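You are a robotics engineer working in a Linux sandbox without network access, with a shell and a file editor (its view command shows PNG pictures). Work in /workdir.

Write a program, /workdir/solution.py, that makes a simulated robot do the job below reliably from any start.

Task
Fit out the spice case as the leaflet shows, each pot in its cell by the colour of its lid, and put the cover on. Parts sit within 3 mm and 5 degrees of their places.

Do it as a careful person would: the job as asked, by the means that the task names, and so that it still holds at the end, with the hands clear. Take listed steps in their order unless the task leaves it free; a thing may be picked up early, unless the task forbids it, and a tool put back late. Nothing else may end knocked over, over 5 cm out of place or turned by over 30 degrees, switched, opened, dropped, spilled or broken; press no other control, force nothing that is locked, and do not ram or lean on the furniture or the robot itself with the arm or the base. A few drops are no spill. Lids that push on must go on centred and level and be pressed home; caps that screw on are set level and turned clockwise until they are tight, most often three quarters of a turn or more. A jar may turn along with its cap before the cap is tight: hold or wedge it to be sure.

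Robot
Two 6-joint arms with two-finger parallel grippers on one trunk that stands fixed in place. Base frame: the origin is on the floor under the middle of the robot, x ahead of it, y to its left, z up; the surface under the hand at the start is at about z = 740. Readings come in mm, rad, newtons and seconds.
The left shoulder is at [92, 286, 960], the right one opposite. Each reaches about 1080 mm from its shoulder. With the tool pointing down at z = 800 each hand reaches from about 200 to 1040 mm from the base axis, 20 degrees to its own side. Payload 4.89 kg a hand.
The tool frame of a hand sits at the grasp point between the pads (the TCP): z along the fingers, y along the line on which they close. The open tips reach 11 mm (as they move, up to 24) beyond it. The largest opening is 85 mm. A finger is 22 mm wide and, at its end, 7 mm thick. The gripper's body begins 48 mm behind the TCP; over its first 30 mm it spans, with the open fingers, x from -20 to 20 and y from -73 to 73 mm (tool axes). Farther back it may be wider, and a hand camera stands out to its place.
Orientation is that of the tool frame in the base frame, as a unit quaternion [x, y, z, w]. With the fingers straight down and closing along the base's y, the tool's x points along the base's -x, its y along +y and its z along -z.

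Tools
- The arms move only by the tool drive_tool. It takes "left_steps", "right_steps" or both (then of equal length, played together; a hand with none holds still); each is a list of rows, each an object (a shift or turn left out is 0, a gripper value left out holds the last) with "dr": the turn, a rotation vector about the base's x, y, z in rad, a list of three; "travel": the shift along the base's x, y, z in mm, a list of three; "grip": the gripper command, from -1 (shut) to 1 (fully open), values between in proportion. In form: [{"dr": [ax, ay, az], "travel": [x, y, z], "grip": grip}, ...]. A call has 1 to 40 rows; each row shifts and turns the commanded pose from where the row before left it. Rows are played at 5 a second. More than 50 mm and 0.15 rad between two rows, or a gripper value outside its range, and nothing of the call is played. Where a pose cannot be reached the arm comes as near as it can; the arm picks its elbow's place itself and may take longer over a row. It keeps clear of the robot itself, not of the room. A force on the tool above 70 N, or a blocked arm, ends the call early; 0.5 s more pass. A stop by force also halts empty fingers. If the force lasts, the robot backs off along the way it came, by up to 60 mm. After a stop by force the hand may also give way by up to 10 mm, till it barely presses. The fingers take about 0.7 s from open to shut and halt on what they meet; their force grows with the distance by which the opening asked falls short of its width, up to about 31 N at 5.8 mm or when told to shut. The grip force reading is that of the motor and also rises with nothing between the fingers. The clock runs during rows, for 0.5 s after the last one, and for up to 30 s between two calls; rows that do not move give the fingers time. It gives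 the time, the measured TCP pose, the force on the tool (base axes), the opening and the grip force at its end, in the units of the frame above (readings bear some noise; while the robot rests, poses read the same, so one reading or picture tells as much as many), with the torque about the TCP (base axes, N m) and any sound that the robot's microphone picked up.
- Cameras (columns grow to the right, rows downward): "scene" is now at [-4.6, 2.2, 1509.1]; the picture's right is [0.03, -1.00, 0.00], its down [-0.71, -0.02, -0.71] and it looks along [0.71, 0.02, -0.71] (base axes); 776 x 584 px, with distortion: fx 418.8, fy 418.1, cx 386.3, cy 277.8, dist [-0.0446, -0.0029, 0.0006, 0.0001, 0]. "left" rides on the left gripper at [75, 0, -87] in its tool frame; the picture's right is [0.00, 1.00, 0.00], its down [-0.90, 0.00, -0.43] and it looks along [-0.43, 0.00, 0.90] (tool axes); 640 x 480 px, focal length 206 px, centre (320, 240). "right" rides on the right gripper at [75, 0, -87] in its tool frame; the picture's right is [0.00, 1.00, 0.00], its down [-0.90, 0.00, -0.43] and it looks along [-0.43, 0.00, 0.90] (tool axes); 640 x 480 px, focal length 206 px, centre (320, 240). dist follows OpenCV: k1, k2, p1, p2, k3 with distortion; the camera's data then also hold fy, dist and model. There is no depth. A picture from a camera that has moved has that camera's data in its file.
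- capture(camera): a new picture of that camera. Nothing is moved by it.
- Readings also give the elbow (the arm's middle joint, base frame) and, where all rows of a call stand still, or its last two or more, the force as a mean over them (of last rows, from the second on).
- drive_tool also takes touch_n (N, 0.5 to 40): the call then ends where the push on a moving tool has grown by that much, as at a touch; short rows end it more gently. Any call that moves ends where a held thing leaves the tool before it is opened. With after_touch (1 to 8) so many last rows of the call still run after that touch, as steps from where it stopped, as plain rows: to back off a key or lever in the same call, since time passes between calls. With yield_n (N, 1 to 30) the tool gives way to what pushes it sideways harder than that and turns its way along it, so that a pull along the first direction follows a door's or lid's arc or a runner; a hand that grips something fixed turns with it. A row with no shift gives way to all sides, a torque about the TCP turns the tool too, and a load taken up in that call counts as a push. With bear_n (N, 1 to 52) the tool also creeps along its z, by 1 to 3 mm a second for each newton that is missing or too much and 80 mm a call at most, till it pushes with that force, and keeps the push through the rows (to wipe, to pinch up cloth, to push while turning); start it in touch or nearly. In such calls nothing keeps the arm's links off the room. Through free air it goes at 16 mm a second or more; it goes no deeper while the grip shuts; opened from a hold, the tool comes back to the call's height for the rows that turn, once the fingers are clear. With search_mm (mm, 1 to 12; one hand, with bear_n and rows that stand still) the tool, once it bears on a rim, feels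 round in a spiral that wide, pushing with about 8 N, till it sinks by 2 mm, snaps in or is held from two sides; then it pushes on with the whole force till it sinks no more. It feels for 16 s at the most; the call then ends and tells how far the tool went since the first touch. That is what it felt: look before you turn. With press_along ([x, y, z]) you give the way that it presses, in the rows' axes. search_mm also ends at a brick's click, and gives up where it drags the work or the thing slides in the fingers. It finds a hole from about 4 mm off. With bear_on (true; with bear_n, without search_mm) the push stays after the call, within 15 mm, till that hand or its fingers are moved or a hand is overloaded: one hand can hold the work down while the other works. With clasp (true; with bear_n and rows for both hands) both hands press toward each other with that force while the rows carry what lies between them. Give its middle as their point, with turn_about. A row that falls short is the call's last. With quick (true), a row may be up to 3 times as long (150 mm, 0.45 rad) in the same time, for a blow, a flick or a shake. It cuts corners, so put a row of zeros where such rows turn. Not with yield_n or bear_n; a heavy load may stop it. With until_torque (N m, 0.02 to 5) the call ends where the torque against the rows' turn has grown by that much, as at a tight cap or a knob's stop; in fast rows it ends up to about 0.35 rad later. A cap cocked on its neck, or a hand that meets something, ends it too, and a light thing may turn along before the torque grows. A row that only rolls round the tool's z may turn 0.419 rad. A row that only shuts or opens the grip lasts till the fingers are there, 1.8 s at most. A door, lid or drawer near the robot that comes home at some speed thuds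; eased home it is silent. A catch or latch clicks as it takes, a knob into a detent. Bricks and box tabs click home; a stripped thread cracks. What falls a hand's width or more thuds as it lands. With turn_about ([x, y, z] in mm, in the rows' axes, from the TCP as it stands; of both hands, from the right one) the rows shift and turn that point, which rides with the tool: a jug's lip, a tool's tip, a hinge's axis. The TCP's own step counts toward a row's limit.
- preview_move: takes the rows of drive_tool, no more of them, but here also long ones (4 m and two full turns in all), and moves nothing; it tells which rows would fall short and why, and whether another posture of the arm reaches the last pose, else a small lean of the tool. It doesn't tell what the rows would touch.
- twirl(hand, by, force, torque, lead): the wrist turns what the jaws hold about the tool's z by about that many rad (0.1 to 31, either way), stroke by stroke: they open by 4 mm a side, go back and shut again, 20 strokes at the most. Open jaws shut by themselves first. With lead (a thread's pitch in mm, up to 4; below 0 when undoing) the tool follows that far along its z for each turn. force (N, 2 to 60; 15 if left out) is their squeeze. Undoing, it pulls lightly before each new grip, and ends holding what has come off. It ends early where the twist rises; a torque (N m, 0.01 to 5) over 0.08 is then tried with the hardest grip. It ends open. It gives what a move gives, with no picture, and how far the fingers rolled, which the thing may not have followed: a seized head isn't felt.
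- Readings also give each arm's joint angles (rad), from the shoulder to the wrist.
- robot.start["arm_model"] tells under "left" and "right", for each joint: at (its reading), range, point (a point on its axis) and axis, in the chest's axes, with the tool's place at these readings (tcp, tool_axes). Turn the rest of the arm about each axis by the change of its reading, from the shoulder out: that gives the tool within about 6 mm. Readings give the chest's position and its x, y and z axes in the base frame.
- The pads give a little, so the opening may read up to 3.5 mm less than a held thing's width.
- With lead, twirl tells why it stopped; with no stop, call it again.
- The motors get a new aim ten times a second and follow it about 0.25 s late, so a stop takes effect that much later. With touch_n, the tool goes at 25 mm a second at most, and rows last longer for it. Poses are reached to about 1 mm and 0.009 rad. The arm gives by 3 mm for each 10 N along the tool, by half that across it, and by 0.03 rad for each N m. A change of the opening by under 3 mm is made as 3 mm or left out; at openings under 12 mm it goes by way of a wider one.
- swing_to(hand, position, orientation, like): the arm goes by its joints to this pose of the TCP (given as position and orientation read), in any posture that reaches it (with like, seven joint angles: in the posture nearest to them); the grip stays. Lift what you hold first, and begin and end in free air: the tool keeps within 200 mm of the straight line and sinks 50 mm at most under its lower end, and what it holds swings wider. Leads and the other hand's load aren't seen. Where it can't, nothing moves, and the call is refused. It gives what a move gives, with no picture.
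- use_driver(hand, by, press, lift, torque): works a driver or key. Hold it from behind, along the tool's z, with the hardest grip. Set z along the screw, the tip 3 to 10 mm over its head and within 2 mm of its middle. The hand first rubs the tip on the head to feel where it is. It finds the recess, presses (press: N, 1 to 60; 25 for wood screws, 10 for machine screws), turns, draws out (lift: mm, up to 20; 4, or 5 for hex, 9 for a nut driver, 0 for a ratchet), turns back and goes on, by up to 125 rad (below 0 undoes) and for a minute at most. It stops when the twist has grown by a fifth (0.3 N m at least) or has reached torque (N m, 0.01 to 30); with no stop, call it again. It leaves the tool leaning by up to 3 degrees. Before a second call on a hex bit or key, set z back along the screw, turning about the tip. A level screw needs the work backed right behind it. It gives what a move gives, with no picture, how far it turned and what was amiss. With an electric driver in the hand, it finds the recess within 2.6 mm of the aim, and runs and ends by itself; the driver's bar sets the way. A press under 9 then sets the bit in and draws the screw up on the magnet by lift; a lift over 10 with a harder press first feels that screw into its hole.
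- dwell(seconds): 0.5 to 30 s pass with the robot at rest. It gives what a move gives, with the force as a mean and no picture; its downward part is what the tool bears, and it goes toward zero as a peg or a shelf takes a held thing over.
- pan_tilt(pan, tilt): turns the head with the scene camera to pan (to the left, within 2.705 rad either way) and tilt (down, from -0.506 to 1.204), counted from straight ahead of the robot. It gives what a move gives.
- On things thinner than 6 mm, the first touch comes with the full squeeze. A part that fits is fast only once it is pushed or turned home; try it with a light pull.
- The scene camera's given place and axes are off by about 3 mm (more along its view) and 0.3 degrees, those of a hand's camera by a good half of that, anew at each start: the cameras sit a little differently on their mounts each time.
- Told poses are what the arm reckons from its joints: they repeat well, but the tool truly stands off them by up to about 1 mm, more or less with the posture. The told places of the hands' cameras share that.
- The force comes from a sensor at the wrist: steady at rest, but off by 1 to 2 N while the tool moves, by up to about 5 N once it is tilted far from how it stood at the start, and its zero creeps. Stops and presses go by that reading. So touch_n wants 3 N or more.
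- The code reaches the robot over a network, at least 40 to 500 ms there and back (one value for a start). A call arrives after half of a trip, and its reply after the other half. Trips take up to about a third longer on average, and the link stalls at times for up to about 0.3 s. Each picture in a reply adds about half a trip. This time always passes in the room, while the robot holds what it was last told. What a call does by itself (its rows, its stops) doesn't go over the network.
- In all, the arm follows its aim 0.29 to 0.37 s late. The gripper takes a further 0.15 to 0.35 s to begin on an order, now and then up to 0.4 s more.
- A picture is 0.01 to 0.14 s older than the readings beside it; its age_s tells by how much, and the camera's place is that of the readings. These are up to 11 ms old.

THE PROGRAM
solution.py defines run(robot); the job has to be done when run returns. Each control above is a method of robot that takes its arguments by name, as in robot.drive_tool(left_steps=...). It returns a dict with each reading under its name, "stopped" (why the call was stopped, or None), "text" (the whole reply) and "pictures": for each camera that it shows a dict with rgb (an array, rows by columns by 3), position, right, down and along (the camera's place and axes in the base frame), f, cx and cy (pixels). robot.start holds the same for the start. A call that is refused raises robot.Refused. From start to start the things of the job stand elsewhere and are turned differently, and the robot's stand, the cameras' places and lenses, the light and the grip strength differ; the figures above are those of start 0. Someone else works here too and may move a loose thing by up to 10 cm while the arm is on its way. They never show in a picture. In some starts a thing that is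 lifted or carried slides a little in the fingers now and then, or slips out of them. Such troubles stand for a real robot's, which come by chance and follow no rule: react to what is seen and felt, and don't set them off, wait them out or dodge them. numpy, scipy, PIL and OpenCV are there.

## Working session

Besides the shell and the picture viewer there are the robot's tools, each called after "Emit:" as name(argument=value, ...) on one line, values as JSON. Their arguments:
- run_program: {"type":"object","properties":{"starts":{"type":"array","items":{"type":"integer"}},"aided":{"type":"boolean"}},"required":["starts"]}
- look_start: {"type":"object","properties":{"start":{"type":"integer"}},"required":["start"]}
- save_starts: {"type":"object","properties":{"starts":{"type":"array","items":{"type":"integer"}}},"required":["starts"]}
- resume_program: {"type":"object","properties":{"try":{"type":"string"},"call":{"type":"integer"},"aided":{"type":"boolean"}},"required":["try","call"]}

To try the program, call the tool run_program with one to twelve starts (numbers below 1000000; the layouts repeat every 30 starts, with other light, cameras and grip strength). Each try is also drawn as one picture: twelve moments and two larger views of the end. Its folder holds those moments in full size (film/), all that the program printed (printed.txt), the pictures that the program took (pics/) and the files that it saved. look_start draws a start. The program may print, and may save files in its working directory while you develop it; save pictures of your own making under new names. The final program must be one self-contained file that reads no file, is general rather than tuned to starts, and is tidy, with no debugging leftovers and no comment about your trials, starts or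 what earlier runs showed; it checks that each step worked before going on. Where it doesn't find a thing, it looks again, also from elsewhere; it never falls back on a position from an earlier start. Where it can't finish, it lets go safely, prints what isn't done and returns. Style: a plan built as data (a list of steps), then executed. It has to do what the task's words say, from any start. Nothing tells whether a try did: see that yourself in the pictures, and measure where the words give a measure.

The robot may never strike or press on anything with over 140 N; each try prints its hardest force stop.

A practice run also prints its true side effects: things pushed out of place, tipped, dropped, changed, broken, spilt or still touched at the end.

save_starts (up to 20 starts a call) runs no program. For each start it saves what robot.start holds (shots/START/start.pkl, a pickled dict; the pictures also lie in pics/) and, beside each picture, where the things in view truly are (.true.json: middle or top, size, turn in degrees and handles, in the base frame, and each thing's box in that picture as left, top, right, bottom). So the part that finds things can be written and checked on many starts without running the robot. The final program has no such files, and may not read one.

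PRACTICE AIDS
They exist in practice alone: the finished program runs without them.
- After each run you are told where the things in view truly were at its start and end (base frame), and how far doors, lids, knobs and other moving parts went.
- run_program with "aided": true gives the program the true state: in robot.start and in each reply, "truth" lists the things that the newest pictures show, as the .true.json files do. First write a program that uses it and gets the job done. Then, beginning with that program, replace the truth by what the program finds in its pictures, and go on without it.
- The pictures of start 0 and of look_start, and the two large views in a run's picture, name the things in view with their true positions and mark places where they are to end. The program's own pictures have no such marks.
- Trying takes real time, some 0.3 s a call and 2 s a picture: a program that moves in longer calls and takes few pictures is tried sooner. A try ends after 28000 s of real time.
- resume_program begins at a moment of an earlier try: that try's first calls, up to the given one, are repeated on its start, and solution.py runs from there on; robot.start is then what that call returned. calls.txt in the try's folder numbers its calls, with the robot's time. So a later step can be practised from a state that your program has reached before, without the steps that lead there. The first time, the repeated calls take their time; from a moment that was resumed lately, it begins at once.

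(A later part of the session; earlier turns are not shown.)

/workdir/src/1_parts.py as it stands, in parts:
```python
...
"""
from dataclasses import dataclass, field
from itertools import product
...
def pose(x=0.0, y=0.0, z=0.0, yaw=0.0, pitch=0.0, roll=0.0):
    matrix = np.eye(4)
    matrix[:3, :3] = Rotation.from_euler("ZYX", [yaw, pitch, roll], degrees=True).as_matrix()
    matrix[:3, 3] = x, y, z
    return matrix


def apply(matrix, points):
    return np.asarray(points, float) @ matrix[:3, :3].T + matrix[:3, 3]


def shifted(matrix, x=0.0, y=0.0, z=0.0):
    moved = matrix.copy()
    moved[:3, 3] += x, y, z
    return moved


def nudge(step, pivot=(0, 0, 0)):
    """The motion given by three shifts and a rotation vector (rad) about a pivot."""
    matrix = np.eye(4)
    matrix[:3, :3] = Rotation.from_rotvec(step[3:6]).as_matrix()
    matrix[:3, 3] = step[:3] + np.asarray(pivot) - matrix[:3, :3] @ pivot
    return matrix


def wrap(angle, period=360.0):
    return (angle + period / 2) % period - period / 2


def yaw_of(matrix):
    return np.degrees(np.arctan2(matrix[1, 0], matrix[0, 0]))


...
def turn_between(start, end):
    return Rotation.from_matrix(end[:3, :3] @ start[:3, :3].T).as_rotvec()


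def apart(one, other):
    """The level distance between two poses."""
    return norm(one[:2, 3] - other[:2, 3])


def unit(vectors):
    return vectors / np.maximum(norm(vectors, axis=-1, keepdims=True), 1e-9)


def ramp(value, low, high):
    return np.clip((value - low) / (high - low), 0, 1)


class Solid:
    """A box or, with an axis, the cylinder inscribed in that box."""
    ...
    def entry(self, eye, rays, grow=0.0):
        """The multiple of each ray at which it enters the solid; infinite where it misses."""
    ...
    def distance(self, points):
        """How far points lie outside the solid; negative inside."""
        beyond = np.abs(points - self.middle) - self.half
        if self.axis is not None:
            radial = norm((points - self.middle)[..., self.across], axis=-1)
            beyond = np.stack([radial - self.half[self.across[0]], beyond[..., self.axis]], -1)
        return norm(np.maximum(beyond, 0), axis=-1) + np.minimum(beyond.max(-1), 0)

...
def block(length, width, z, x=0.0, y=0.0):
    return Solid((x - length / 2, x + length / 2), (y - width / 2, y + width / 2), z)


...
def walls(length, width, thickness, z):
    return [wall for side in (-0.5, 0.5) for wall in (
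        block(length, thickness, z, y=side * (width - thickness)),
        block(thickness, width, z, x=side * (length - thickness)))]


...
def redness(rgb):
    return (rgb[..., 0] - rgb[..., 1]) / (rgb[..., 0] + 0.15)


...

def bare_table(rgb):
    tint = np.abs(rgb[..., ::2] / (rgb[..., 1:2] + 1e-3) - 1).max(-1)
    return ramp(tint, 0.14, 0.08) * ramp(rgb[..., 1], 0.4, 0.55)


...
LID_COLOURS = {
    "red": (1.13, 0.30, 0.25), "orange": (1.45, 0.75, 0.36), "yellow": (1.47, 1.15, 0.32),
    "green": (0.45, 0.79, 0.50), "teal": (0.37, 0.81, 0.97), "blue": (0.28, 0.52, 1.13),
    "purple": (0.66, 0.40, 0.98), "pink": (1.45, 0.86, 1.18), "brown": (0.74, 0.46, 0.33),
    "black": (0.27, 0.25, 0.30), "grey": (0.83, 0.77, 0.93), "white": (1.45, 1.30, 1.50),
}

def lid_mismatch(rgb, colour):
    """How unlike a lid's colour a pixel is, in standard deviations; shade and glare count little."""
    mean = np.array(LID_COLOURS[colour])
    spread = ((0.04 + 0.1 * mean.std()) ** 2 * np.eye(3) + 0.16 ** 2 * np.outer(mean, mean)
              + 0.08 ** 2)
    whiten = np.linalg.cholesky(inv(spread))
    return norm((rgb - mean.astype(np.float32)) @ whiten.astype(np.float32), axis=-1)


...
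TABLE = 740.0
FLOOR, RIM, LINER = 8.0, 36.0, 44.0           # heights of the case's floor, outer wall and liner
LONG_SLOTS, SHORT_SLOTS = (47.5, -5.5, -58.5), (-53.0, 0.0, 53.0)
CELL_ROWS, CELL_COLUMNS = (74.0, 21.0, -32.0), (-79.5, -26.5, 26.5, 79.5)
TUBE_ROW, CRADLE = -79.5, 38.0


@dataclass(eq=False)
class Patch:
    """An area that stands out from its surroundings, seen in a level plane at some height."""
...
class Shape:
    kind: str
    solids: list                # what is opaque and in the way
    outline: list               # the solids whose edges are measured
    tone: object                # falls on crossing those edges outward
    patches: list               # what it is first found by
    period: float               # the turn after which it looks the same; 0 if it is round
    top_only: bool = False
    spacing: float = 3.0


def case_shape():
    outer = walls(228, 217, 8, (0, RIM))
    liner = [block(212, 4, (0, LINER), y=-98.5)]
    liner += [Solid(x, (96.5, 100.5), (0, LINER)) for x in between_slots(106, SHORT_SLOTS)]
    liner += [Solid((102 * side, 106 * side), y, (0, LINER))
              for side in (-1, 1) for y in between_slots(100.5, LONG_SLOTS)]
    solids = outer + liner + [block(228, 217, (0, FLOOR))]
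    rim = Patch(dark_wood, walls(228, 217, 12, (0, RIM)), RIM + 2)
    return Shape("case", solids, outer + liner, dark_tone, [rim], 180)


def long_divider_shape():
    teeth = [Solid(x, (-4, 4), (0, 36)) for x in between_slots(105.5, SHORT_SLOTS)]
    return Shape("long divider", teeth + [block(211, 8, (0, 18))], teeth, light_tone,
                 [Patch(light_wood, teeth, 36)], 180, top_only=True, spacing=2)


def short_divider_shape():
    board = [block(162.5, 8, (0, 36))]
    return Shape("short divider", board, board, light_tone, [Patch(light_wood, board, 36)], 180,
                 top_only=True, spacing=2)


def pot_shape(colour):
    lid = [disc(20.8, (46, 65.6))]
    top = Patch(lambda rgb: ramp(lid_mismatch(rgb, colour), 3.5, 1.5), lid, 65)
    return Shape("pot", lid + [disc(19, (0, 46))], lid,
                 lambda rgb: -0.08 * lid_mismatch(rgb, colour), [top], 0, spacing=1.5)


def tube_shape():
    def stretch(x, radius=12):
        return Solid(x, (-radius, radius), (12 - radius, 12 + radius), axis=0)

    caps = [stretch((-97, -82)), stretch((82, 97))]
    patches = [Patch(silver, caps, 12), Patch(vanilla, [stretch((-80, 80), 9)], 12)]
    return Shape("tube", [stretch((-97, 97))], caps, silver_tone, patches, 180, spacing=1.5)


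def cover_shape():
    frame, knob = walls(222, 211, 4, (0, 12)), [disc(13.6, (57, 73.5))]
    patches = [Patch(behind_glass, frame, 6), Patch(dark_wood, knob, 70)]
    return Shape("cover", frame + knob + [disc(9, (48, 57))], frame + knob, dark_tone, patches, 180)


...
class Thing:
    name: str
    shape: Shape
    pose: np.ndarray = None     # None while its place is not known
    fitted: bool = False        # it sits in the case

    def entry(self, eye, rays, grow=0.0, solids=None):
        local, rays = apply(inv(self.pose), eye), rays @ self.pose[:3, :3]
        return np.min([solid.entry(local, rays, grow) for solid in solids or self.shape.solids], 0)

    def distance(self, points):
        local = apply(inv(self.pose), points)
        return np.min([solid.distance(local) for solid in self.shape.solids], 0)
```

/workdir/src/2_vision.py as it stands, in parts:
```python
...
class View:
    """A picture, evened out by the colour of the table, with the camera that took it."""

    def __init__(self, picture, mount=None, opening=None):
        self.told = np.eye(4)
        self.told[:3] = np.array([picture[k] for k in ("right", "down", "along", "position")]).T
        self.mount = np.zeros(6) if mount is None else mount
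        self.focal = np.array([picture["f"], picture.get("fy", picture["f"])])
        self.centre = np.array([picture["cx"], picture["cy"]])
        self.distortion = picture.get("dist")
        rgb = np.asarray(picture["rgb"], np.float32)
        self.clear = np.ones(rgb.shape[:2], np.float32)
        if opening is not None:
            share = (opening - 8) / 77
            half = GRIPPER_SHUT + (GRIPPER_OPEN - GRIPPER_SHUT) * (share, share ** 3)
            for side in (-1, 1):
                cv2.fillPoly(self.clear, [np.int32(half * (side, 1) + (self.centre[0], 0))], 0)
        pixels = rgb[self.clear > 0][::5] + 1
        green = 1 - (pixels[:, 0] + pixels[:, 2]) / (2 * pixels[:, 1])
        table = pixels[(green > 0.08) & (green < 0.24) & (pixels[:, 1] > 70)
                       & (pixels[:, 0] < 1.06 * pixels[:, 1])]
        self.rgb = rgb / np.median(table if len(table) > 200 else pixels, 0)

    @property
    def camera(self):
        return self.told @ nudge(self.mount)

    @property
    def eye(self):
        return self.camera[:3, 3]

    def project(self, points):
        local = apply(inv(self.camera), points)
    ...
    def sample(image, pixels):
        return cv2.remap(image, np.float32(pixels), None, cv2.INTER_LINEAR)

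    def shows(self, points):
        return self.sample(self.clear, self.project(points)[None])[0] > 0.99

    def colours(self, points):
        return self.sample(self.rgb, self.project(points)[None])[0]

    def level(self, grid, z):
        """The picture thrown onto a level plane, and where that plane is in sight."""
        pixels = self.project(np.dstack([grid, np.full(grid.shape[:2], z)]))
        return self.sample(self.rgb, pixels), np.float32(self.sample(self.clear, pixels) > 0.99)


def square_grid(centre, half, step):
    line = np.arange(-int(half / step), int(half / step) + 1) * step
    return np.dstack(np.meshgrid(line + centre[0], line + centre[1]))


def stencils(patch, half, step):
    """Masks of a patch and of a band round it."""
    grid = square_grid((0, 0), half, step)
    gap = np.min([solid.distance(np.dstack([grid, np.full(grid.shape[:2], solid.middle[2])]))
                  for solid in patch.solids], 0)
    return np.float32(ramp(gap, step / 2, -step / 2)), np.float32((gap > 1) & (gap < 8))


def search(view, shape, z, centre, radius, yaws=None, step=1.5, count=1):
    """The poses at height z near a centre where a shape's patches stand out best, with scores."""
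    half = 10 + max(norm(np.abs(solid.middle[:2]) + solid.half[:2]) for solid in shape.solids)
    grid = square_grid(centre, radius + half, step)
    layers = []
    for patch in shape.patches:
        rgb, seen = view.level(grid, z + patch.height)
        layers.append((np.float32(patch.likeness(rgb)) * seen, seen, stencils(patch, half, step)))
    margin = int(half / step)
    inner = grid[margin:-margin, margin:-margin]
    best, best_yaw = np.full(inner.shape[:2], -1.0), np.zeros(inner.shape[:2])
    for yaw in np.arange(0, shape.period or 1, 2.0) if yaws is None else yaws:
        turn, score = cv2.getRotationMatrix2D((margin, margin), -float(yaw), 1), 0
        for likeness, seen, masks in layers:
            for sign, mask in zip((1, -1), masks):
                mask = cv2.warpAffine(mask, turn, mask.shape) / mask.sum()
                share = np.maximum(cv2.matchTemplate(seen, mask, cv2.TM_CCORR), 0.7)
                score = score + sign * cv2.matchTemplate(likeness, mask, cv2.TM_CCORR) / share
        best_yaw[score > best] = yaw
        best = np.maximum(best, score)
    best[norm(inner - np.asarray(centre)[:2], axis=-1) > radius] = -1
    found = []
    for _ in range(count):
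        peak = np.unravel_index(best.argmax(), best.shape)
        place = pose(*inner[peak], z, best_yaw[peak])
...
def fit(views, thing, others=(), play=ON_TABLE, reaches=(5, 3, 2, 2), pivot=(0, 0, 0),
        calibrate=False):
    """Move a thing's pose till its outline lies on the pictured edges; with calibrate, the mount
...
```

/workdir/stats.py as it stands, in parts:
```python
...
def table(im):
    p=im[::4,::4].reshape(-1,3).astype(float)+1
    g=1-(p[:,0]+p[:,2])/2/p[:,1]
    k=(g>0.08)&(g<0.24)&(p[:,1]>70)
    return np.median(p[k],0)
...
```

View /tmp/a.png

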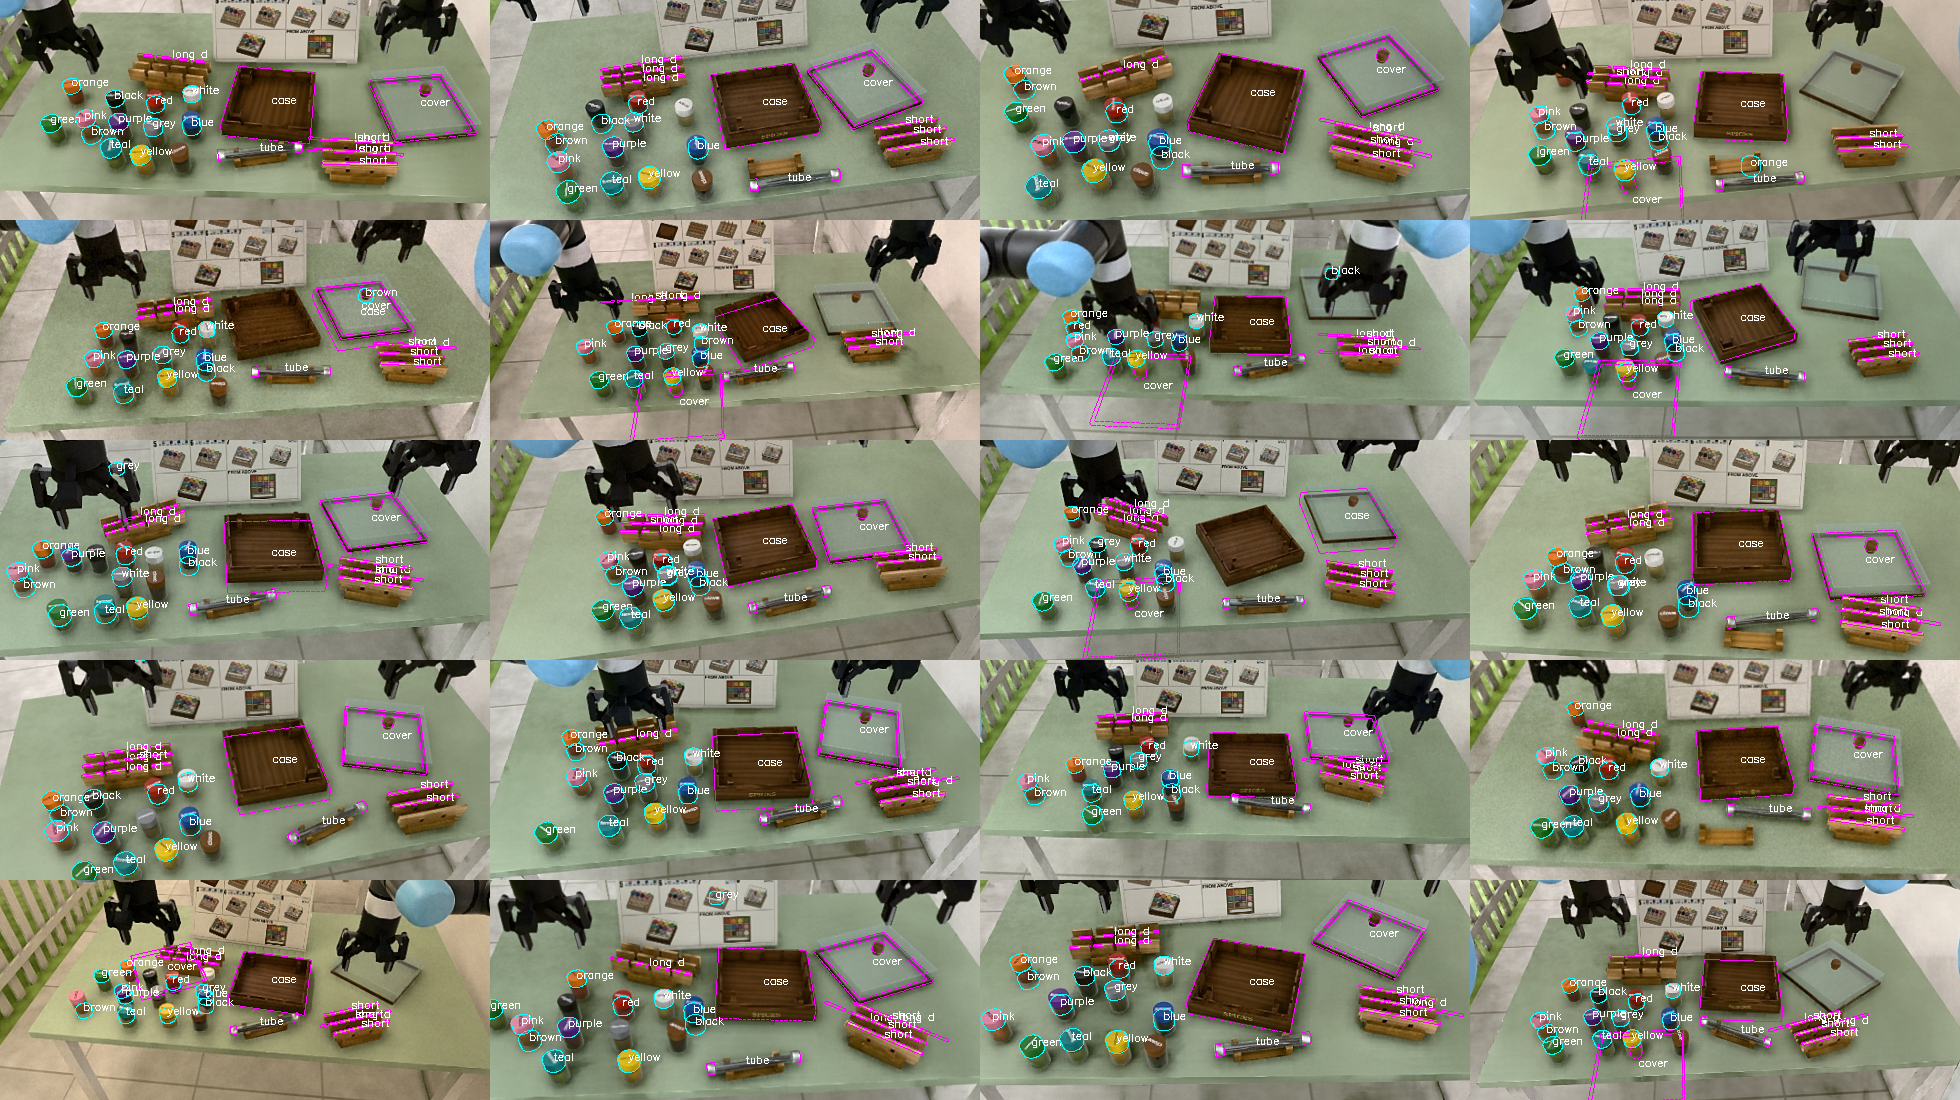

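```bash
cd /workdir; df -h . | tail -1; python3 - <<'E'
import re
p='src/1_parts.py'; s=open(p).read()
s=s.replace('''    rim = Patch(dark_wood, walls(228, 217, 12, (0, RIM)), RIM + 2)
    return Shape("case", solids, outer + liner, dark_tone, [rim], 180)''','''    patches = [Patch(dark_wood, solids, RIM), Patch(dark_wood, outer + liner, RIM)]
    return Shape("case", solids, outer + liner, dark_tone, patches, 180)''')
s=s.replace('''    return Shape("short divider", board, board, light_tone, [Patch(light_wood, board, 36)], 180,
                 top_only=True, spacing=2)''','''    solids = [block(162.5, 8, (18, 36)), Solid((-72.75, 81.25), (-4, 4), (0, 36))]
    return Shape("short divider", solids, board, light_tone, [Patch(light_wood, board, 36)], 180,
                 top_only=True, spacing=2, levels=(RACK, 0))''')
s=s.replace("180, top_only=True, spacing=2)","180, top_only=True, spacing=2, levels=(RACK, 0))")
s=s.replace("patches, 180, spacing=1.5)","patches, 180, spacing=1.5,\n                 levels=(REST, 0))")
s=s.replace("    spacing: float = 3.0\n","    spacing: float = 3.0\n    levels: tuple = (0,)        # the heights over the table at which it may wait\n")
s=s.replace("TUBE_ROW, CRADLE = -79.5, 38.0\n","TUBE_ROW, CRADLE = -79.5, 38.0\nRACK, REST = 18.0, 12.0                       # how high racks and rest hold dividers and tube\n")
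s=s.replace("def lid_mismatch(rgb, colour):","def lid_mismatch(rgb, colour, shade=0.1):").replace("0.16 ** 2 * np.outer","shade ** 2 * np.outer").replace("-0.08 * lid_mismatch(rgb, colour)","-0.08 * lid_mismatch(rgb, colour, 0.2)")
s=s.replace("    fitted: bool = False        # it sits in the case\n","    fitted: bool = False        # it sits in the case\n    headed: bool = False        # it is known which of its ends is which\n")
s=s.replace("from dataclasses import dataclass, field","from dataclasses import dataclass")
open(p,'w').write(s)

p='src/2_vision.py'; s=open(p).read()
a=s.index("        pixels = rgb[self.clear > 0]"); b=s.index("    @property\n    def camera")
s=s[:a]+'''        self.rgb = rgb / self.table_colour(rgb, table)

    def table_colour(self, rgb, table):
        rows, columns = (5 * index for index in np.nonzero(self.clear[::5, ::5]))
        flat = (np.column_stack([columns, rows]) - self.centre) / self.focal
        rays = np.column_stack([flat, np.ones(len(flat))]) @ self.camera[:3, :3].T
        spots = self.eye + rays * (TABLE - self.eye[2]) / np.minimum(rays[:, 2:], -1e-3)
        pixels = rgb[rows, columns] + 1
        green = 1 - (pixels[:, 0] + pixels[:, 2]) / (2 * pixels[:, 1])
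        bare = ((table.distance(spots) < 0) & (green > 0.06) & (green < 0.26)
                & (pixels[:, 1] > 70) & (pixels[:, 0] < 1.08 * pixels[:, 1]))
        return np.median(pixels[bare] if bare.sum() > 50 else pixels, 0)

'''+s[b:]
s=s.replace("def __init__(self, picture, mount=None, opening=None):","def __init__(self, picture, table, mount, opening=None):").replace("self.mount = np.zeros(6) if mount is None else mount","self.mount = mount")
s=s.replace("def search(view, shape,","def search(views, shape,")
s=s.replace('''        rgb, seen = view.level(grid, z + patch.height)
        layers.append((np.float32(patch.likeness(rgb)) * seen, seen, stencils(patch, half, step)))
''','''        planes = [view.level(grid, z + patch.height) for view in views]
        layers.append((sum(np.float32(patch.likeness(rgb)) * seen for rgb, seen in planes),
                       sum(seen for _, seen in planes), stencils(patch, half, step)))
''')
s=s.replace("share = np.maximum(cv2.matchTemplate(seen, mask, cv2.TM_CCORR), 0.7)","share = np.maximum(cv2.matchTemplate(seen, mask, cv2.TM_CCORR), enough)")
s=s.replace("    margin = int(half / step)\n","    margin, enough = int(half / step), 0.7 if len(views) == 1 else 2.0\n")
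s+='''def table_top(centre, length, width, yaw):
    """The table top as a thing whose distance is negative on it."""
    shape = Shape("table", [block(length, width, (-1e4, 1e4))], [], None, [], 180)
    return Thing("table", shape, pose(centre[0], centre[1], TABLE, yaw))


def find_table(view, centre):
    grid = square_grid(centre, 900, 5)
    rgb, seen = view.level(grid, TABLE)
    bare = np.uint8(bare_table(cv2.blur(rgb, (3, 3)), 0.07) * seen > 0.5)
    bare = cv2.morphologyEx(bare, cv2.MORPH_OPEN, np.ones((4, 4), np.uint8))
    labels = cv2.connectedComponents(bare)[1]
    middle = labels[(np.abs(grid - centre) < (120, 450)).all(-1)]
    spots = grid[np.isin(labels, middle[middle > 0])]
    if len(spots) < 2000:
        return None
    middle, (length, width), yaw = cv2.minAreaRect(np.float32(spots))
    return table_top(middle, length, width, yaw)


def slot_darkness(views, case_pose):
    """How much darker the liner is where this pose of the case has its slots."""
    slots = [((x, 96.5), (0, -1)) for x in SHORT_SLOTS]
    slots += [((102 * side, y), (-side, 0)) for y in LONG_SLOTS for side in (-1, 1)]
    votes = []
    for view, ((x, y), (nx, ny)), z in product(views, slots, (20, 26, 32)):
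        sight = unit(apply(inv(case_pose), view.eye) - (x, y, z))
        points = apply(case_pose, [(x + k * ny, y + k * nx, z) for k in (-2, 0, 2, -9, -7, 7, 9)])
        if sight @ (nx, ny, 0) > 0.3 and sight[2] > 0.3 and view.shows(points).all():
            shade = np.log(view.colours(points)[:, 0] + 0.05)
            votes.append(min(shade[3:5].mean(), shade[5:].mean()) - shade[:3].mean())
    return np.mean(votes) if votes else 0.0


def step_evidence(view, divider, others):
    """Positive if a short divider's stepped end is where its pose has it, negative if opposite."""
    turned = Thing(divider.name, divider.shape, divider.pose @ pose(yaw=180))
    corner = list(product(np.arange(-81, -72), (-4, 4), np.arange(1, 18)))
    wood = []
    for stepped, whole in ((divider, turned), (turned, divider)):
        points = apply(stepped.pose, corner)
        rays = points - view.eye
        telling = (view.shows(points) & np.isinf(stepped.entry(view.eye, rays, 1))
                   & np.isfinite(whole.entry(view.eye, rays, -1)))
        for other in others:
            if other is not divider and other.pose is not None:
                telling &= np.isinf(other.entry(view.eye, rays, 1, other.shape.outline))
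        if telling.sum() < 8:
            return 0.0
        wood.append(np.mean(redness(view.colours(points[telling])) > 0.1))
    return wood[1] - wood[0]


def overlap(one, other):
    """Whether two things would have to share their room."""
    def spine(thing):
        return apply(thing.pose, [solid.middle + k * solid.half * (1, 0, 0)
                                  for solid in thing.shape.solids for k in (-0.7, 0, 0.7)])

    return min(one.distance(spine(other)).min(), other.distance(spine(one)).min()) < 8


def sightings(views, shape, centre, radius, count, others, step=1.5, yaws=None, levels=None):
    """Things of a shape that the views bear out near a centre, each with its merit."""
    found = []
    for z in levels or [TABLE + level for level in shape.levels]:
        for score, place in search(views, shape, z, centre, radius, yaws, step, count):
            if score > 0.12:
                thing = Thing(shape.kind, shape, place)
                support = fit(views, thing, others, reaches=(3, 2, 2))
                if support > 0.4:
                    found.append((score * support, thing))
    return sorted(found, key=lambda pair: -pair[0])


'''
open(p,'w').write(s)
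p='src/1_parts.py'; s=open(p).read()
s=s.replace("def bare_table(rgb):","def bare_table(rgb, tolerance=0.14):").replace("ramp(tint, 0.14, 0.08)","ramp(tint, tolerance, tolerance / 2)")
open(p,'w').write(s)
E
cat > src/3_arm.py <<'E'
# ---------------------------------------------------------------- moving
# A hand's frame is its tool frame turned upright: z points back up the fingers, x away from the
# camera, and the fingers close along y.

UPRIGHT = np.diag([-1.0, 1.0, -1.0, 1.0])
FAST, SLOW, CREEP = 45.0, 12.0, 3.0           # mm a row
CLEAR = TABLE + 86                            # whatever is carried passes above this
HOVER = TABLE + 125                           # the empty hand travels above this


class Trouble(Exception):
    """Something went wrong that a fresh look and another try may mend."""


def fingertip(opening):
    """How far the fingers reach beyond the grasp point."""
    return np.interp(opening, (24, 40, 60, 85), (24, 22.5, 19, 11))


def hand_points(opening):
    """Points on the outside of fingers, knuckles and camera."""
    tip, inner = -fingertip(opening), opening / 2
    profile = [(0, 0), (7, 0), (0, 15), (9, 15), (0, 37), (14, 37), (33, 45)]
    points = [(x, side * (inner + y), tip + z)
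              for (y, z), x, side in product(profile, (-11, 0, 11), (-1, 1))]
    return np.array(points + list(product((-95, -55), (-22, 22), (75, 105))))


class Arm:
    def __init__(self, robot, side, readings):
        self.robot, self.side, self.readings = robot, side, readings
        model = robot.start["arm_model"][side]
        joints, across = np.array(model["point"]), np.array(model["axis"][1])
        flat = joints - np.outer(joints @ across, across)
        self.shoulder = joints[0] + robot.start["chest position"]
        self.offset = (model["tcp"] - joints[0]) @ across
        self.length = norm(flat[3] - flat[1]) + norm(flat[4] - flat[3])
        self.wrist = (joints[6] - joints[5]) @ model["axis"][5]
        self.tool = (model["tcp"] - joints[5]) @ model["tool_axes"][2]
        self.home = pose(330, self.shoulder[1] * 1.2, TABLE + 260)
        self.aim = self.hand                  # the pose that the arm was last told
        self.mount = np.zeros(6)              # how its camera truly sits, against what is told
        self.held = self.grip = None          # the thing in the fingers, and its pose in the hand

    @property
    def hand(self):
        tool = pose(*self.readings[self.side + "_position"])
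        tool[:3, :3] = Rotation.from_quat(self.readings[self.side + "_orientation"]).as_matrix()
        return tool @ UPRIGHT

    @property
    def opening(self):
        return self.readings[self.side + "_grip_width"]

    @property
    def force(self):
        return np.array(self.readings[self.side + "_wrist_force"])

    @property
    def moment(self):
        return np.array(self.readings[self.side + "_moment"])

    def posture(self, hand):
        """The heading of the arm, the length that it has to spare, and the twist of its wrist."""
        x, y, z = hand[:3, 3] + self.tool * hand[:3, 2] - self.shoulder
        out = np.sqrt(max(x * x + y * y - self.offset ** 2, 1.0))
        heading = np.arctan2(y, x) - np.arctan2(self.offset, out)
        ahead = np.array([np.cos(heading), np.sin(heading), 0])
        link = unit(np.cross((-ahead[1], ahead[0], 0), hand[:3, 2]))
        spare = self.length - norm(out * ahead + (0, 0, z) - abs(self.wrist) * link)
        twist = np.arctan2(-link @ hand[:3, 1], link @ hand[:3, 0])
        return np.degrees(heading), spare, np.degrees(twist)

    def reaches(self, hand, margin=6.0):
        _, spare, twist = self.posture(hand)
        return margin < spare < self.length - 160 and abs(twist) < 155

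    def within_reach(self, hand, margin=2.0):
        """The pose, drawn toward the shoulder as far as is needed to reach it."""
        for _ in range(8):
            lack = margin - self.posture(hand)[1]
            if lack > 0:
                hand = shifted(hand, *lack * unit(self.shoulder[:2] - hand[:2, 3]))
        return hand

    def path(self, start, end, pace):
        """Poses along a straight move that turns the wrist the way its joint allows."""
        def numbers(hand):
            yaw, pitch, roll = Rotation.from_matrix(hand[:3, :3]).as_euler("ZYX", degrees=True)
            heading = self.posture(hand)[0]
            return np.array([*hand[:3, 3], heading + wrap(yaw - heading), pitch, roll])

        first, last = numbers(start), numbers(end)
        count = int(max(norm((last - first)[:3]) / pace, norm((last - first)[3:]) / 7)) + 1
        return [self.within_reach(pose(*row)) for row in np.linspace(first, last, count + 1)[1:]]

    def drive(self, rows, **options):
        try:
            reply = self.robot.drive_tool(**{self.side + "_steps": rows}, **options)
        except self.robot.Refused as refusal:
            raise Trouble(f"the {self.side} arm refused a move: {refusal}") from refusal
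        self.readings.update(reply)
        if self.held:
            self.held.pose = self.hand @ self.grip
        return reply["stopped"]

    def move(self, *waypoints, pace=FAST, opening=None, touch=None, settle=0):
        """Go through the waypoints.  With touch (N), return whether a touch ended the move."""
        poses = [self.aim]
        for waypoint in waypoints:
            poses += self.path(poses[-1], waypoint, pace)
        poses += poses[-1:] * settle
        rows = [{"travel": (end - start)[:3, 3].tolist(), "dr": turn_between(start, end).tolist()}
                for start, end in zip(poses, poses[1:])]
        if opening is not None:
            rows[0]["grip"] = opening / 42.5 - 1
        stopped = None
        while rows and not stopped:
            stopped = self.drive(rows[:40], **({"touch_n": touch} if touch else {}))
            del rows[:40]
        self.aim = self.stopping_place(poses) if stopped else poses[-1]
        astray = norm((self.hand - self.aim)[:3, 3])
        touched = bool(stopped and touch and "as was asked" in stopped)
        if astray > 4 and not touched:
            self.aim = self.hand
        if (stopped or astray > 8) and not touched:
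            raise Trouble(stopped or f"the {self.side} arm fell short of its aim")
        return touched

    def stopping_place(self, poses):
        """The pose on a path that lies nearest to the hand."""
        here, nearest = self.hand, []
        for start, end in zip(poses, poses[1:]):
            step = np.concatenate([(end - start)[:3, 3], 100 * turn_between(start, end)])
            gone = np.concatenate([(here - start)[:3, 3], 100 * turn_between(start, here)])
            step *= np.clip(gone @ step / max(step @ step, 1e-9), 0, 1)
            place = nudge(step / (1, 1, 1, 100, 100, 100), start[:3, 3]) @ start
            nearest.append((norm(gone - step), place))
        return min(nearest, key=lambda pair: pair[0])[1]

    def set_opening(self, opening):
        self.drive([{"grip": min(opening, 85) / 42.5 - 1}])

    def travel(self, target, opening=None):
        """Take the empty hand to a pose, over everything on the table."""
        if self.aim[2, 3] < HOVER - 15:
            self.move(shifted(self.aim, z=HOVER - self.aim[2, 3]), pace=2 * SLOW)
        self.move(self.within_reach(target), opening=opening, settle=2)

    def park(self):
        if norm((self.aim - self.home)[:3, 3]) > 20:
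            self.travel(self.home)


E
cat > src/4_job.py <<'E'
# ---------------------------------------------------------------- the job

LEAFLET = (("red", "orange", "yellow", "green"),       # the lids from above, back row first
           ("teal", "blue", "purple", "pink"),
           ("brown", "black", "grey", "white"))


@dataclass
class Handling:
    """How one kind of part is gripped and brought home."""
    width: float                # between the fingers
    opening: float              # of the fingers as they come down
    tips: float                 # the height on the part that the fingertips reach down to
    turns: tuple                # the turns that leave it the same
    seatings: tuple             # those of them in which it may be put into the case
    tilt: float                 # the most that the hand may be tilted for reach
    length: float               # half of it, where its ends have to meet the case
    entry: float                # how far over its seat it begins to engage
    accuracy: float             # how well it has to be lined up there
    play: tuple                 # how far it may have shifted in the fingers


DIVIDER_PLAY = (8, 1, 1.5, 0.003, 0.03, 0.008)
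HANDLING = {
    "long divider": Handling(8, 22, 14, (0, 180), (0, 180), 30, 105, 36, 0.3, DIVIDER_PLAY),
    "short divider": Handling(8, 22, 15, (0,), (0,), 25, 81, 36, 0.3, DIVIDER_PLAY),
    "pot": Handling(42, 56, 48, tuple(range(0, 360, 15)), (45, 135, 225, 315), 15, 0, 36, 0.7,
                    (5, 1, 2, 0.003, 0.02, 1e-4)),
    "tube": Handling(24, 38, 5, (0, 180), (0, 180), 10, 75, 14, 0.6, (10, 1, 2, 1e-4, 0.02, 0.01)),
    "cover": Handling(28, 50, 53, (0, 180), (0, 180), 15, 110, 8, 0.45,
                      (3, 1, 1.5, 0.01, 0.02, 0.05)),
}


@dataclass
class Step:
    part: str
    place: np.ndarray           # in the case's frame


def build_plan():
    """The leaflet's steps in their order."""
    plan = [Step("long divider", pose(0, y, FLOOR)) for y in LONG_SLOTS]
    plan += [Step("short divider", pose(x, 18.75, FLOOR, 90)) for x in SHORT_SLOTS]
    plan += [Step(colour + " pot", pose(x, y, FLOOR))
             for y, row in zip(CELL_ROWS, LEAFLET) for x, colour in zip(CELL_COLUMNS, row)]
    return plan + [Step("tube", pose(0, TUBE_ROW, CRADLE)), Step("cover", pose(0, 0, RIM))]


@dataclass
class Carry:
    """One way to take a thing from where it is to a place."""
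    cost: float
    arm: Arm
    turn: float                 # which of the thing's like turns is gripped
    pick: np.ndarray            # the hand's pose in the frame of the thing so turned
    hold: np.ndarray            # the same once the fingers have squared it up
    seating: float              # the turn in which it is put down


def at_height(matrix, z):
    return shifted(matrix, z=z - matrix[2, 3])


class Bench:
    """The robot, and what it knows of the things on the table."""

    def __init__(self, robot, plan):
        self.robot = robot
        readings = dict(robot.start)
        self.arms = [Arm(robot, side, readings) for side in ("left", "right")]
        shapes = {shape.kind: shape for shape in (
            long_divider_shape(), short_divider_shape(), tube_shape(), cover_shape())}
        shapes.update({colour + " pot": pot_shape(colour) for colour in LID_COLOURS})
        self.case = Thing("case", case_shape())
        self.parts = [Thing(step.part, shapes[step.part]) for step in plan]
        head = robot.start["pictures"]["scene"]
        eye, along = np.asarray(head["position"]), np.asarray(head["along"])
        self.table = table_top(eye + along * (TABLE - eye[2]) / along[2], 300, 800, 0)
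        self.head_mount = np.zeros(6)
        self.overview = []

    @property
    def things(self):
        return [thing for thing in [self.case] + self.parts if thing.pose is not None]

    def take_over(self, arm):
        """Give one arm the room over the table."""
        for other in self.arms:
            if other is not arm:
                other.park()

    def look(self, arm=None):
        """A new view from a hand, or from the head."""
        camera = arm.side if arm else "scene"
        picture = self.robot.capture(camera=camera)["pictures"][camera]
        if arm:
            return View(picture, self.table, arm.mount, arm.opening)
        return View(picture, self.table, self.head_mount)

    def look_from(self, arm, hand, opening=None):
        self.take_over(arm)
        arm.travel(hand, opening)
        return self.look(arm)

    # ------------------------------------------------------------ finding things

    def find_case(self):
        """Find table and case, and learn from the case how each camera truly sits."""
        self.take_over(None)
        scene = self.look()
        self.table = find_table(scene, self.table.pose[:2, 3]) or self.table
        score, guess = search([scene], self.case.shape, TABLE, self.table.pose[:2, 3], 600, step=4)[0]
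        if score < 0.15:
            raise Trouble("the case is not in sight")
        self.case.headed = False
        for arm in sorted(self.arms, key=lambda arm: norm(arm.shoulder - guess[:3, 3])):
            x, y = guess[:2, 3]
            heading = arm.posture(guess)[0]
            views = [self.look_from(arm, pose(x, y, HOVER + rise, heading + turn, pitch), 85)
                     for rise, turn, pitch in ((70, 0, -12), (-12, -105, 0), (-12, 0, 0), (-12, 105, 0))]
            if not self.case.headed:
                self.face_case(views, guess)
            fit(views, self.case, reaches=(8, 5, 3, 2, 2, 2), calibrate=True)
            if min(fit([view], self.case, play=[1e-4] * 6, reaches=(2,)) for view in views) < 0.6:
                arm.mount[:] = 0
                raise Trouble("the views of the case do not agree")
            guess = self.case.pose
        rough = Thing("case", self.case.shape, self.case.pose)
        if fit([scene], rough, reaches=(8, 5, 3, 2)) > 0.4:
            error = (self.case.pose - rough.pose)[:3, 3]
            self.head_mount[:3] += error @ scene.camera[:3, :3]

    def face_case(self, views, guess):
        """Settle which side of the case is its front, by its proportions and its slots."""
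        place = search(views, self.case.shape, TABLE, guess[:2, 3], 130, step=2)[0][1]
        ranking = []
        for turn in (0, 90, 180, 270):
            self.case.pose = place @ pose(yaw=turn)
            support = fit(views[:1], self.case, reaches=(8, 5, 3, 2))
            ranking.append((slot_darkness(views, self.case.pose) + 0.1 * support, self.case.pose))
        ranking.sort(key=lambda pair: -pair[0])
        if ranking[0][0] < ranking[1][0] + 0.03:
            raise Trouble("it is not clear which side of the case is its front")
        self.case.pose, self.case.headed = ranking[0][1], True

    def track_case(self, view):
        """Bring the case, and what sits in it, up to date with a view."""
        before = self.case.pose
        hiding = [thing for thing in self.things if not thing.fitted or thing.shape.kind == "pot"]
        self.case.pose = at_height(before, TABLE)
        if fit([view], self.case, hiding, play=(3, 3, 0.5, 1e-4, 1e-4, 0.02)) < 0.6:
            yaws = yaw_of(before) + np.arange(-40, 41, 2.0)
            found = sightings([view], self.case.shape, before[:2, 3], 140, 2, (), 2, yaws)
            if not found:
                self.case.pose = before
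                return False
            self.case.pose = found[0][1].pose
        for part in self.parts:
            if part.fitted:
                part.pose = self.case.pose @ inv(before) @ part.pose
        return True

    def survey(self, shift=0.0):
        """Look over the whole table with all cameras and find every part that is still loose."""
        x, y = self.case.pose[:2, 3]
        views = []
        for arm in self.arms:
            side = np.sign(arm.shoulder[1])
            views += [self.look_from(arm, pose(x + ahead + shift, y + side * out, TABLE + 290, 0, -8), 85)
                      for ahead, out in ((-70, 170), (10, 360))]
        self.take_over(None)
        views.append(self.look())
        self.overview = views
        self.track_case(views[2])
        loose = [part for part in self.parts if not part.fitted]
        found = []
        for part in loose:
            part.pose, part.headed = None, False
        for shape in dict.fromkeys(part.shape for part in loose):
            count = sum(part.shape is shape for part in loose)
            found += sightings(views, shape, self.table.pose[:2, 3], 680, 2 * count + 1, self.things, 3)
        for _, seen in sorted(found, key=lambda pair: -pair[0]):
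            part = next((p for p in loose if p.shape is seen.shape and p.pose is None), None)
            if (part and self.table.distance(seen.pose[:3, 3]) < 0
                    and not any(overlap(seen, other) for other in self.things)):
                part.pose = seen.pose

    def confirm(self, view, thing):
        """Measure a loose thing in a close view; look round it if it is no longer there."""
        others = [other for other in self.things if other is not thing]
        near = yaw_of(thing.pose) + np.arange(-6, 7, 1.5) if thing.shape.period else None
        for radius, yaws, step in ((12, near, 1.0), (140, None, 2.0)):
            for merit, seen in sightings([view], thing.shape, thing.pose[:2, 3], radius,
                                         1 if radius < 50 else 4, others, step, yaws):
                if merit > 0.2 and not any(overlap(seen, other) for other in others):
                    period = thing.shape.period or 1e-6
                    turn = yaw_of(seen.pose) - yaw_of(thing.pose)
                    thing.pose = seen.pose @ pose(yaw=wrap(turn, period) - turn)
                    return
        thing.pose = None
        raise Trouble(f"the {thing.name} is not where it was")

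    def tell_ends(self, divider):
        """See from the side which end of a short divider is the stepped one."""
        arm = min(self.arms, key=lambda arm: norm(arm.shoulder - divider.pose[:3, 3]))
        for back in (0, 30, -140):
            yaw = wrap(yaw_of(divider.pose) + 90, 180)
            view = self.look_from(arm, pose(*divider.pose[:2, 3], HOVER, yaw) @ pose(-back))
            self.confirm(view, divider)
            evidence = step_evidence(view, divider, self.things)
            if abs(evidence) > 0.4:
                divider.pose = divider.pose @ pose(yaw=0 if evidence > 0 else 180)
                divider.headed = True
                return
        raise Trouble("the ends of a short divider cannot be told apart")

    # ------------------------------------------------------------ choosing how

    def room(self, hand, opening, thing):
        """The least gap between a hand at a pose and all things but one."""
        points = apply(hand, hand_points(opening))
        return min([other.distance(points).min() for other in self.things
                    if other is not thing and apart(other.pose, hand) < 260], default=50)

    def plan_carry(self, arm, thing, start, goal, seatings):
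        """The plainest grip with which an arm can take a thing at start and put it at goal."""
        how = HANDLING[thing.shape.kind]
        flips = (0, 180) if len(how.turns) == 1 else (0,)
        leans = (0, -4, 4, -8, 8) if "divider" in thing.name else (0,)

        def strain(hand, part):
            raised = shifted(hand, z=CLEAR - part[2, 3])
            if not (arm.reaches(hand) and arm.reaches(raised)):
                return np.inf
            _, spare, twist = arm.posture(raised)
            return (twist / 100) ** 2 + ramp(spare, 20, 0)

        best = None
        for tilt in sorted(np.arange(-how.tilt, how.tilt + 1, 5), key=abs):
            for flip in flips:
                if best and best.cost < abs(tilt):
                    return best
                hold = (pose(z=how.tips + 8 + abs(tilt) / 10, yaw=flip, pitch=tilt)
                        @ pose(z=fingertip(how.width) - 8))
                put_cost, seating = min((strain(goal @ pose(yaw=turn) @ hold, goal), turn)
                                        for turn in seatings)
                for turn, lean in product(how.turns, leans) if put_cost < np.inf else ():
                    pick = pose(z=5, roll=lean) @ pose(z=-5) @ hold
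                    hand = start @ pose(yaw=turn) @ pick
                    cost = abs(tilt) + 4 * abs(lean) + put_cost + strain(hand, start)
                    if cost < (best.cost if best else np.inf):
                        gap = self.room(hand, how.opening, thing)
                        cost += 12 * ramp(gap, 14, 0) ** 2
                        if gap > 1.5 and cost < (best.cost if best else np.inf):
                            best = Carry(cost, arm, turn, pick, hold, seating)
        return best

    def best_carry(self, thing, start, goal, seatings):
        ways = [self.plan_carry(arm, thing, start, goal, seatings) for arm in self.arms]
        return min(filter(None, ways), key=lambda way: way.cost, default=None)

    def free_spots(self, thing):
        """Places on the bare table, in easy reach of both arms, where a thing can stand."""
        how, step = HANDLING[thing.shape.kind], 4
        grid = square_grid(self.table.pose[:2, 3], 700, step)
        ground = np.dstack([grid, np.full(grid.shape[:2], TABLE + 10)])
        planes = [view.level(grid, TABLE) for view in self.overview]
        bare = np.max([bare_table(cv2.blur(rgb, (2, 2))) * seen for rgb, seen in planes], 0) > 0.5
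        bare &= self.table.distance(ground) < -25
        for other in self.things:
            local = np.abs(apply(inv(other.pose), ground))[..., :2]
            extent = np.max([np.abs(s.middle) + s.half for s in other.shape.solids], 0)[:2]
            bare &= (local > extent + 3).any(-1)
        room = step * cv2.distanceTransform(np.uint8(bare), cv2.DIST_L2, 5)
        farthest = np.max([norm(grid - arm.shoulder[:2], axis=-1) for arm in self.arms], 0)
        spots = []
        for yaw in range(0, 180, 15) if how.length else (0,):
            along = np.linspace(-1, 1, 15)[:, None] * how.length * pose(yaw=yaw)[:2, 0]
            gap = np.min([View.sample(room, (grid + d - grid[0, 0]) / step) for d in along], 0)
            gap = np.minimum(gap, room - (15 if how.length else 0)) - how.width / 2
            merit = np.where(gap > 6, np.minimum(gap, 35) - 0.3 * np.maximum(farthest - 850, 0)
                             - 0.02 * norm(grid - self.case.pose[:2, 3], axis=-1), -np.inf)
            for _ in range(2 if how.length else 8):
                peak = np.unravel_index(merit.argmax(), merit.shape)
                if merit[peak] > -50:
                    spots.append((merit[peak], pose(*grid[peak], TABLE, yaw)))
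                merit[norm(grid - grid[peak], axis=-1) < 40] = -np.inf
        return [spot for _, spot in sorted(spots, key=lambda pair: -pair[0])]

    def plan_relay(self, thing, goal, limit):
        """A carry to a spot from which the other arm takes the thing on more easily."""
        how = HANDLING[thing.shape.kind]
        for spot in self.free_spots(thing)[:8]:
            first = self.best_carry(thing, thing.pose, spot, how.turns)
            second = self.best_carry(thing, spot, goal, how.seatings)
            if first and second and first.arm is not second.arm and second.cost < limit:
                return first, spot
        return None

    # ------------------------------------------------------------ handling things

    def pick_up(self, thing, carry):
        """Grip a thing and lift it clear.  Returns False if it turns out to have been moved."""
        arm, how = carry.arm, HANDLING[thing.shape.kind]
        expected = thing.pose = thing.pose @ pose(yaw=carry.turn)
        self.confirm(self.look_from(arm, at_height(expected @ carry.pick, HOVER), how.opening), thing)
        hand = thing.pose @ carry.pick
        if (apart(expected, thing.pose) > 8 or norm(turn_between(expected, thing.pose)) > 0.1
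                or not arm.reaches(hand, 2)):
            thing.headed = False
            return False
        above = shifted(hand, z=32)
        arm.move(at_height(above, max(above[2, 3], HOVER - 25)), pace=SLOW)
        if arm.move(hand, pace=5, touch=5):
            thing.pose = None
            raise Trouble(f"the fingers met something on their way down to the {thing.name}")
        arm.set_opening(0)
        if abs(arm.opening - how.width) > 3.6:
            arm.set_opening(max(how.opening, arm.opening + 8))
            thing.pose = None
            raise Trouble(f"the fingers did not get hold of the {thing.name}")
        arm.held, arm.grip = thing, inv(carry.hold)
        arm.move(shifted(arm.aim, z=CLEAR - thing.pose[2, 3]), pace=SLOW)
        return True

    def bring_over(self, arm, goal):
        """Carry the held thing over a place; long things turn only on the robot's side of it."""
        target = at_height(goal, CLEAR) @ inv(arm.grip)
        waypoints = [target]
        if HANDLING[arm.held.shape.kind].length and apart(arm.aim, target) > 50:
            lane = min(arm.aim[0, 3], target[0, 3], self.case.pose[0, 3] - 30)
            waypoints = [shifted(end, x=lane - end[0, 3]) for end in (arm.aim, target)] + waypoints
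        arm.move(*waypoints, settle=2)

    def measure_held(self, arm, view):
        thing, how = arm.held, HANDLING[arm.held.shape.kind]
        support = fit([view], thing, play=how.play, reaches=(10, 6, 3, 2, 2), pivot=(0, 0, how.tips + 8))
        if support < 0.4:
            thing.pose = arm.hand @ arm.grip
            raise Trouble(f"the {thing.name} does not sit in the fingers as it should")
        arm.grip = inv(arm.hand) @ thing.pose

    def line_up(self, arm, target):
        """Bring the held thing to a pose, making up for what the arm falls short by."""
        how = HANDLING[arm.held.shape.kind]
        ends = [(-how.length, 0, 0), (how.length, 0, 0)]
        aim = target @ inv(arm.grip)
        for attempt in range(6):
            if attempt:
                aim = target @ inv(arm.held.pose) @ aim
            arm.move(*([shifted(aim, z=2)] if attempt else []), aim, pace=CREEP, settle=1)
            miss = apply(inv(target) @ arm.held.pose, ends) - ends
            if np.abs(miss[:, :2]).max() < how.accuracy:
                return

    def lower(self, arm, goal, force=4.0):
        """Lower the held thing till it rests on something; returns its height over the goal."""
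        gap = arm.held.pose[2, 3] - goal[2, 3]
        arm.move(shifted(arm.aim, z=-gap - 4), pace=CREEP, touch=force)
        return arm.held.pose[2, 3] - goal[2, 3]

    def let_go(self, arm):
        width = arm.opening
        arm.held = None
        arm.set_opening(width + 9)
        arm.move(at_height(arm.aim, max(HOVER, arm.aim[2, 3] + 40)), pace=SLOW, settle=1)

    def set_down(self, arm, spot):
        thing = arm.held
        self.bring_over(arm, spot)
        self.measure_held(arm, self.look(arm))
        arm.move(at_height(spot, CLEAR - 5) @ inv(arm.grip), pace=SLOW)
        blocked = arm.move(shifted(spot, z=8) @ inv(arm.grip), pace=5, touch=4)
        if blocked or self.lower(arm, spot) > 5:
            raise Trouble(f"something is in the way where the {thing.name} was to stand")
        self.let_go(arm)

    def insert(self, arm, place):
        """Put the held thing into its place in the case, feeling round if it catches."""
        thing, how = arm.held, HANDLING[arm.held.shape.kind]
        for _ in range(3):
            before = self.case.pose
            self.bring_over(arm, before @ place)
            view = self.look(arm)
            self.measure_held(arm, view)
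            if not self.track_case(view):
                raise Trouble("the case is not where it was")
            if apart(before @ place, self.case.pose @ place) < 8:
                break
        arm.move(at_height(self.case.pose @ place, CLEAR - 5) @ inv(arm.grip), pace=SLOW)
        if arm.move(shifted(self.case.pose @ place, z=how.entry + 8) @ inv(arm.grip), pace=5, touch=4):
            raise Trouble(f"the {thing.name} met something over the case")
        if "divider" in thing.name:
            view = self.look(arm)
            self.measure_held(arm, view)
            self.track_case(view)
        goal = self.case.pose @ place
        for dx, dy in [(0, 0), (0, 1), (0, -1), (1, 0), (-1, 0), (1, 1), (-1, -1), (1, -1), (-1, 1)]:
            self.line_up(arm, goal @ pose(2 * how.accuracy * dx, 2 * how.accuracy * dy, how.entry + 3))
            gap = self.lower(arm, goal)
            if 3 < gap < how.entry - 12:
                gap = self.lower(arm, goal, 10)
            if gap < 3:
                return
            arm.move(shifted(arm.aim, z=how.entry + 3 - gap), pace=SLOW)
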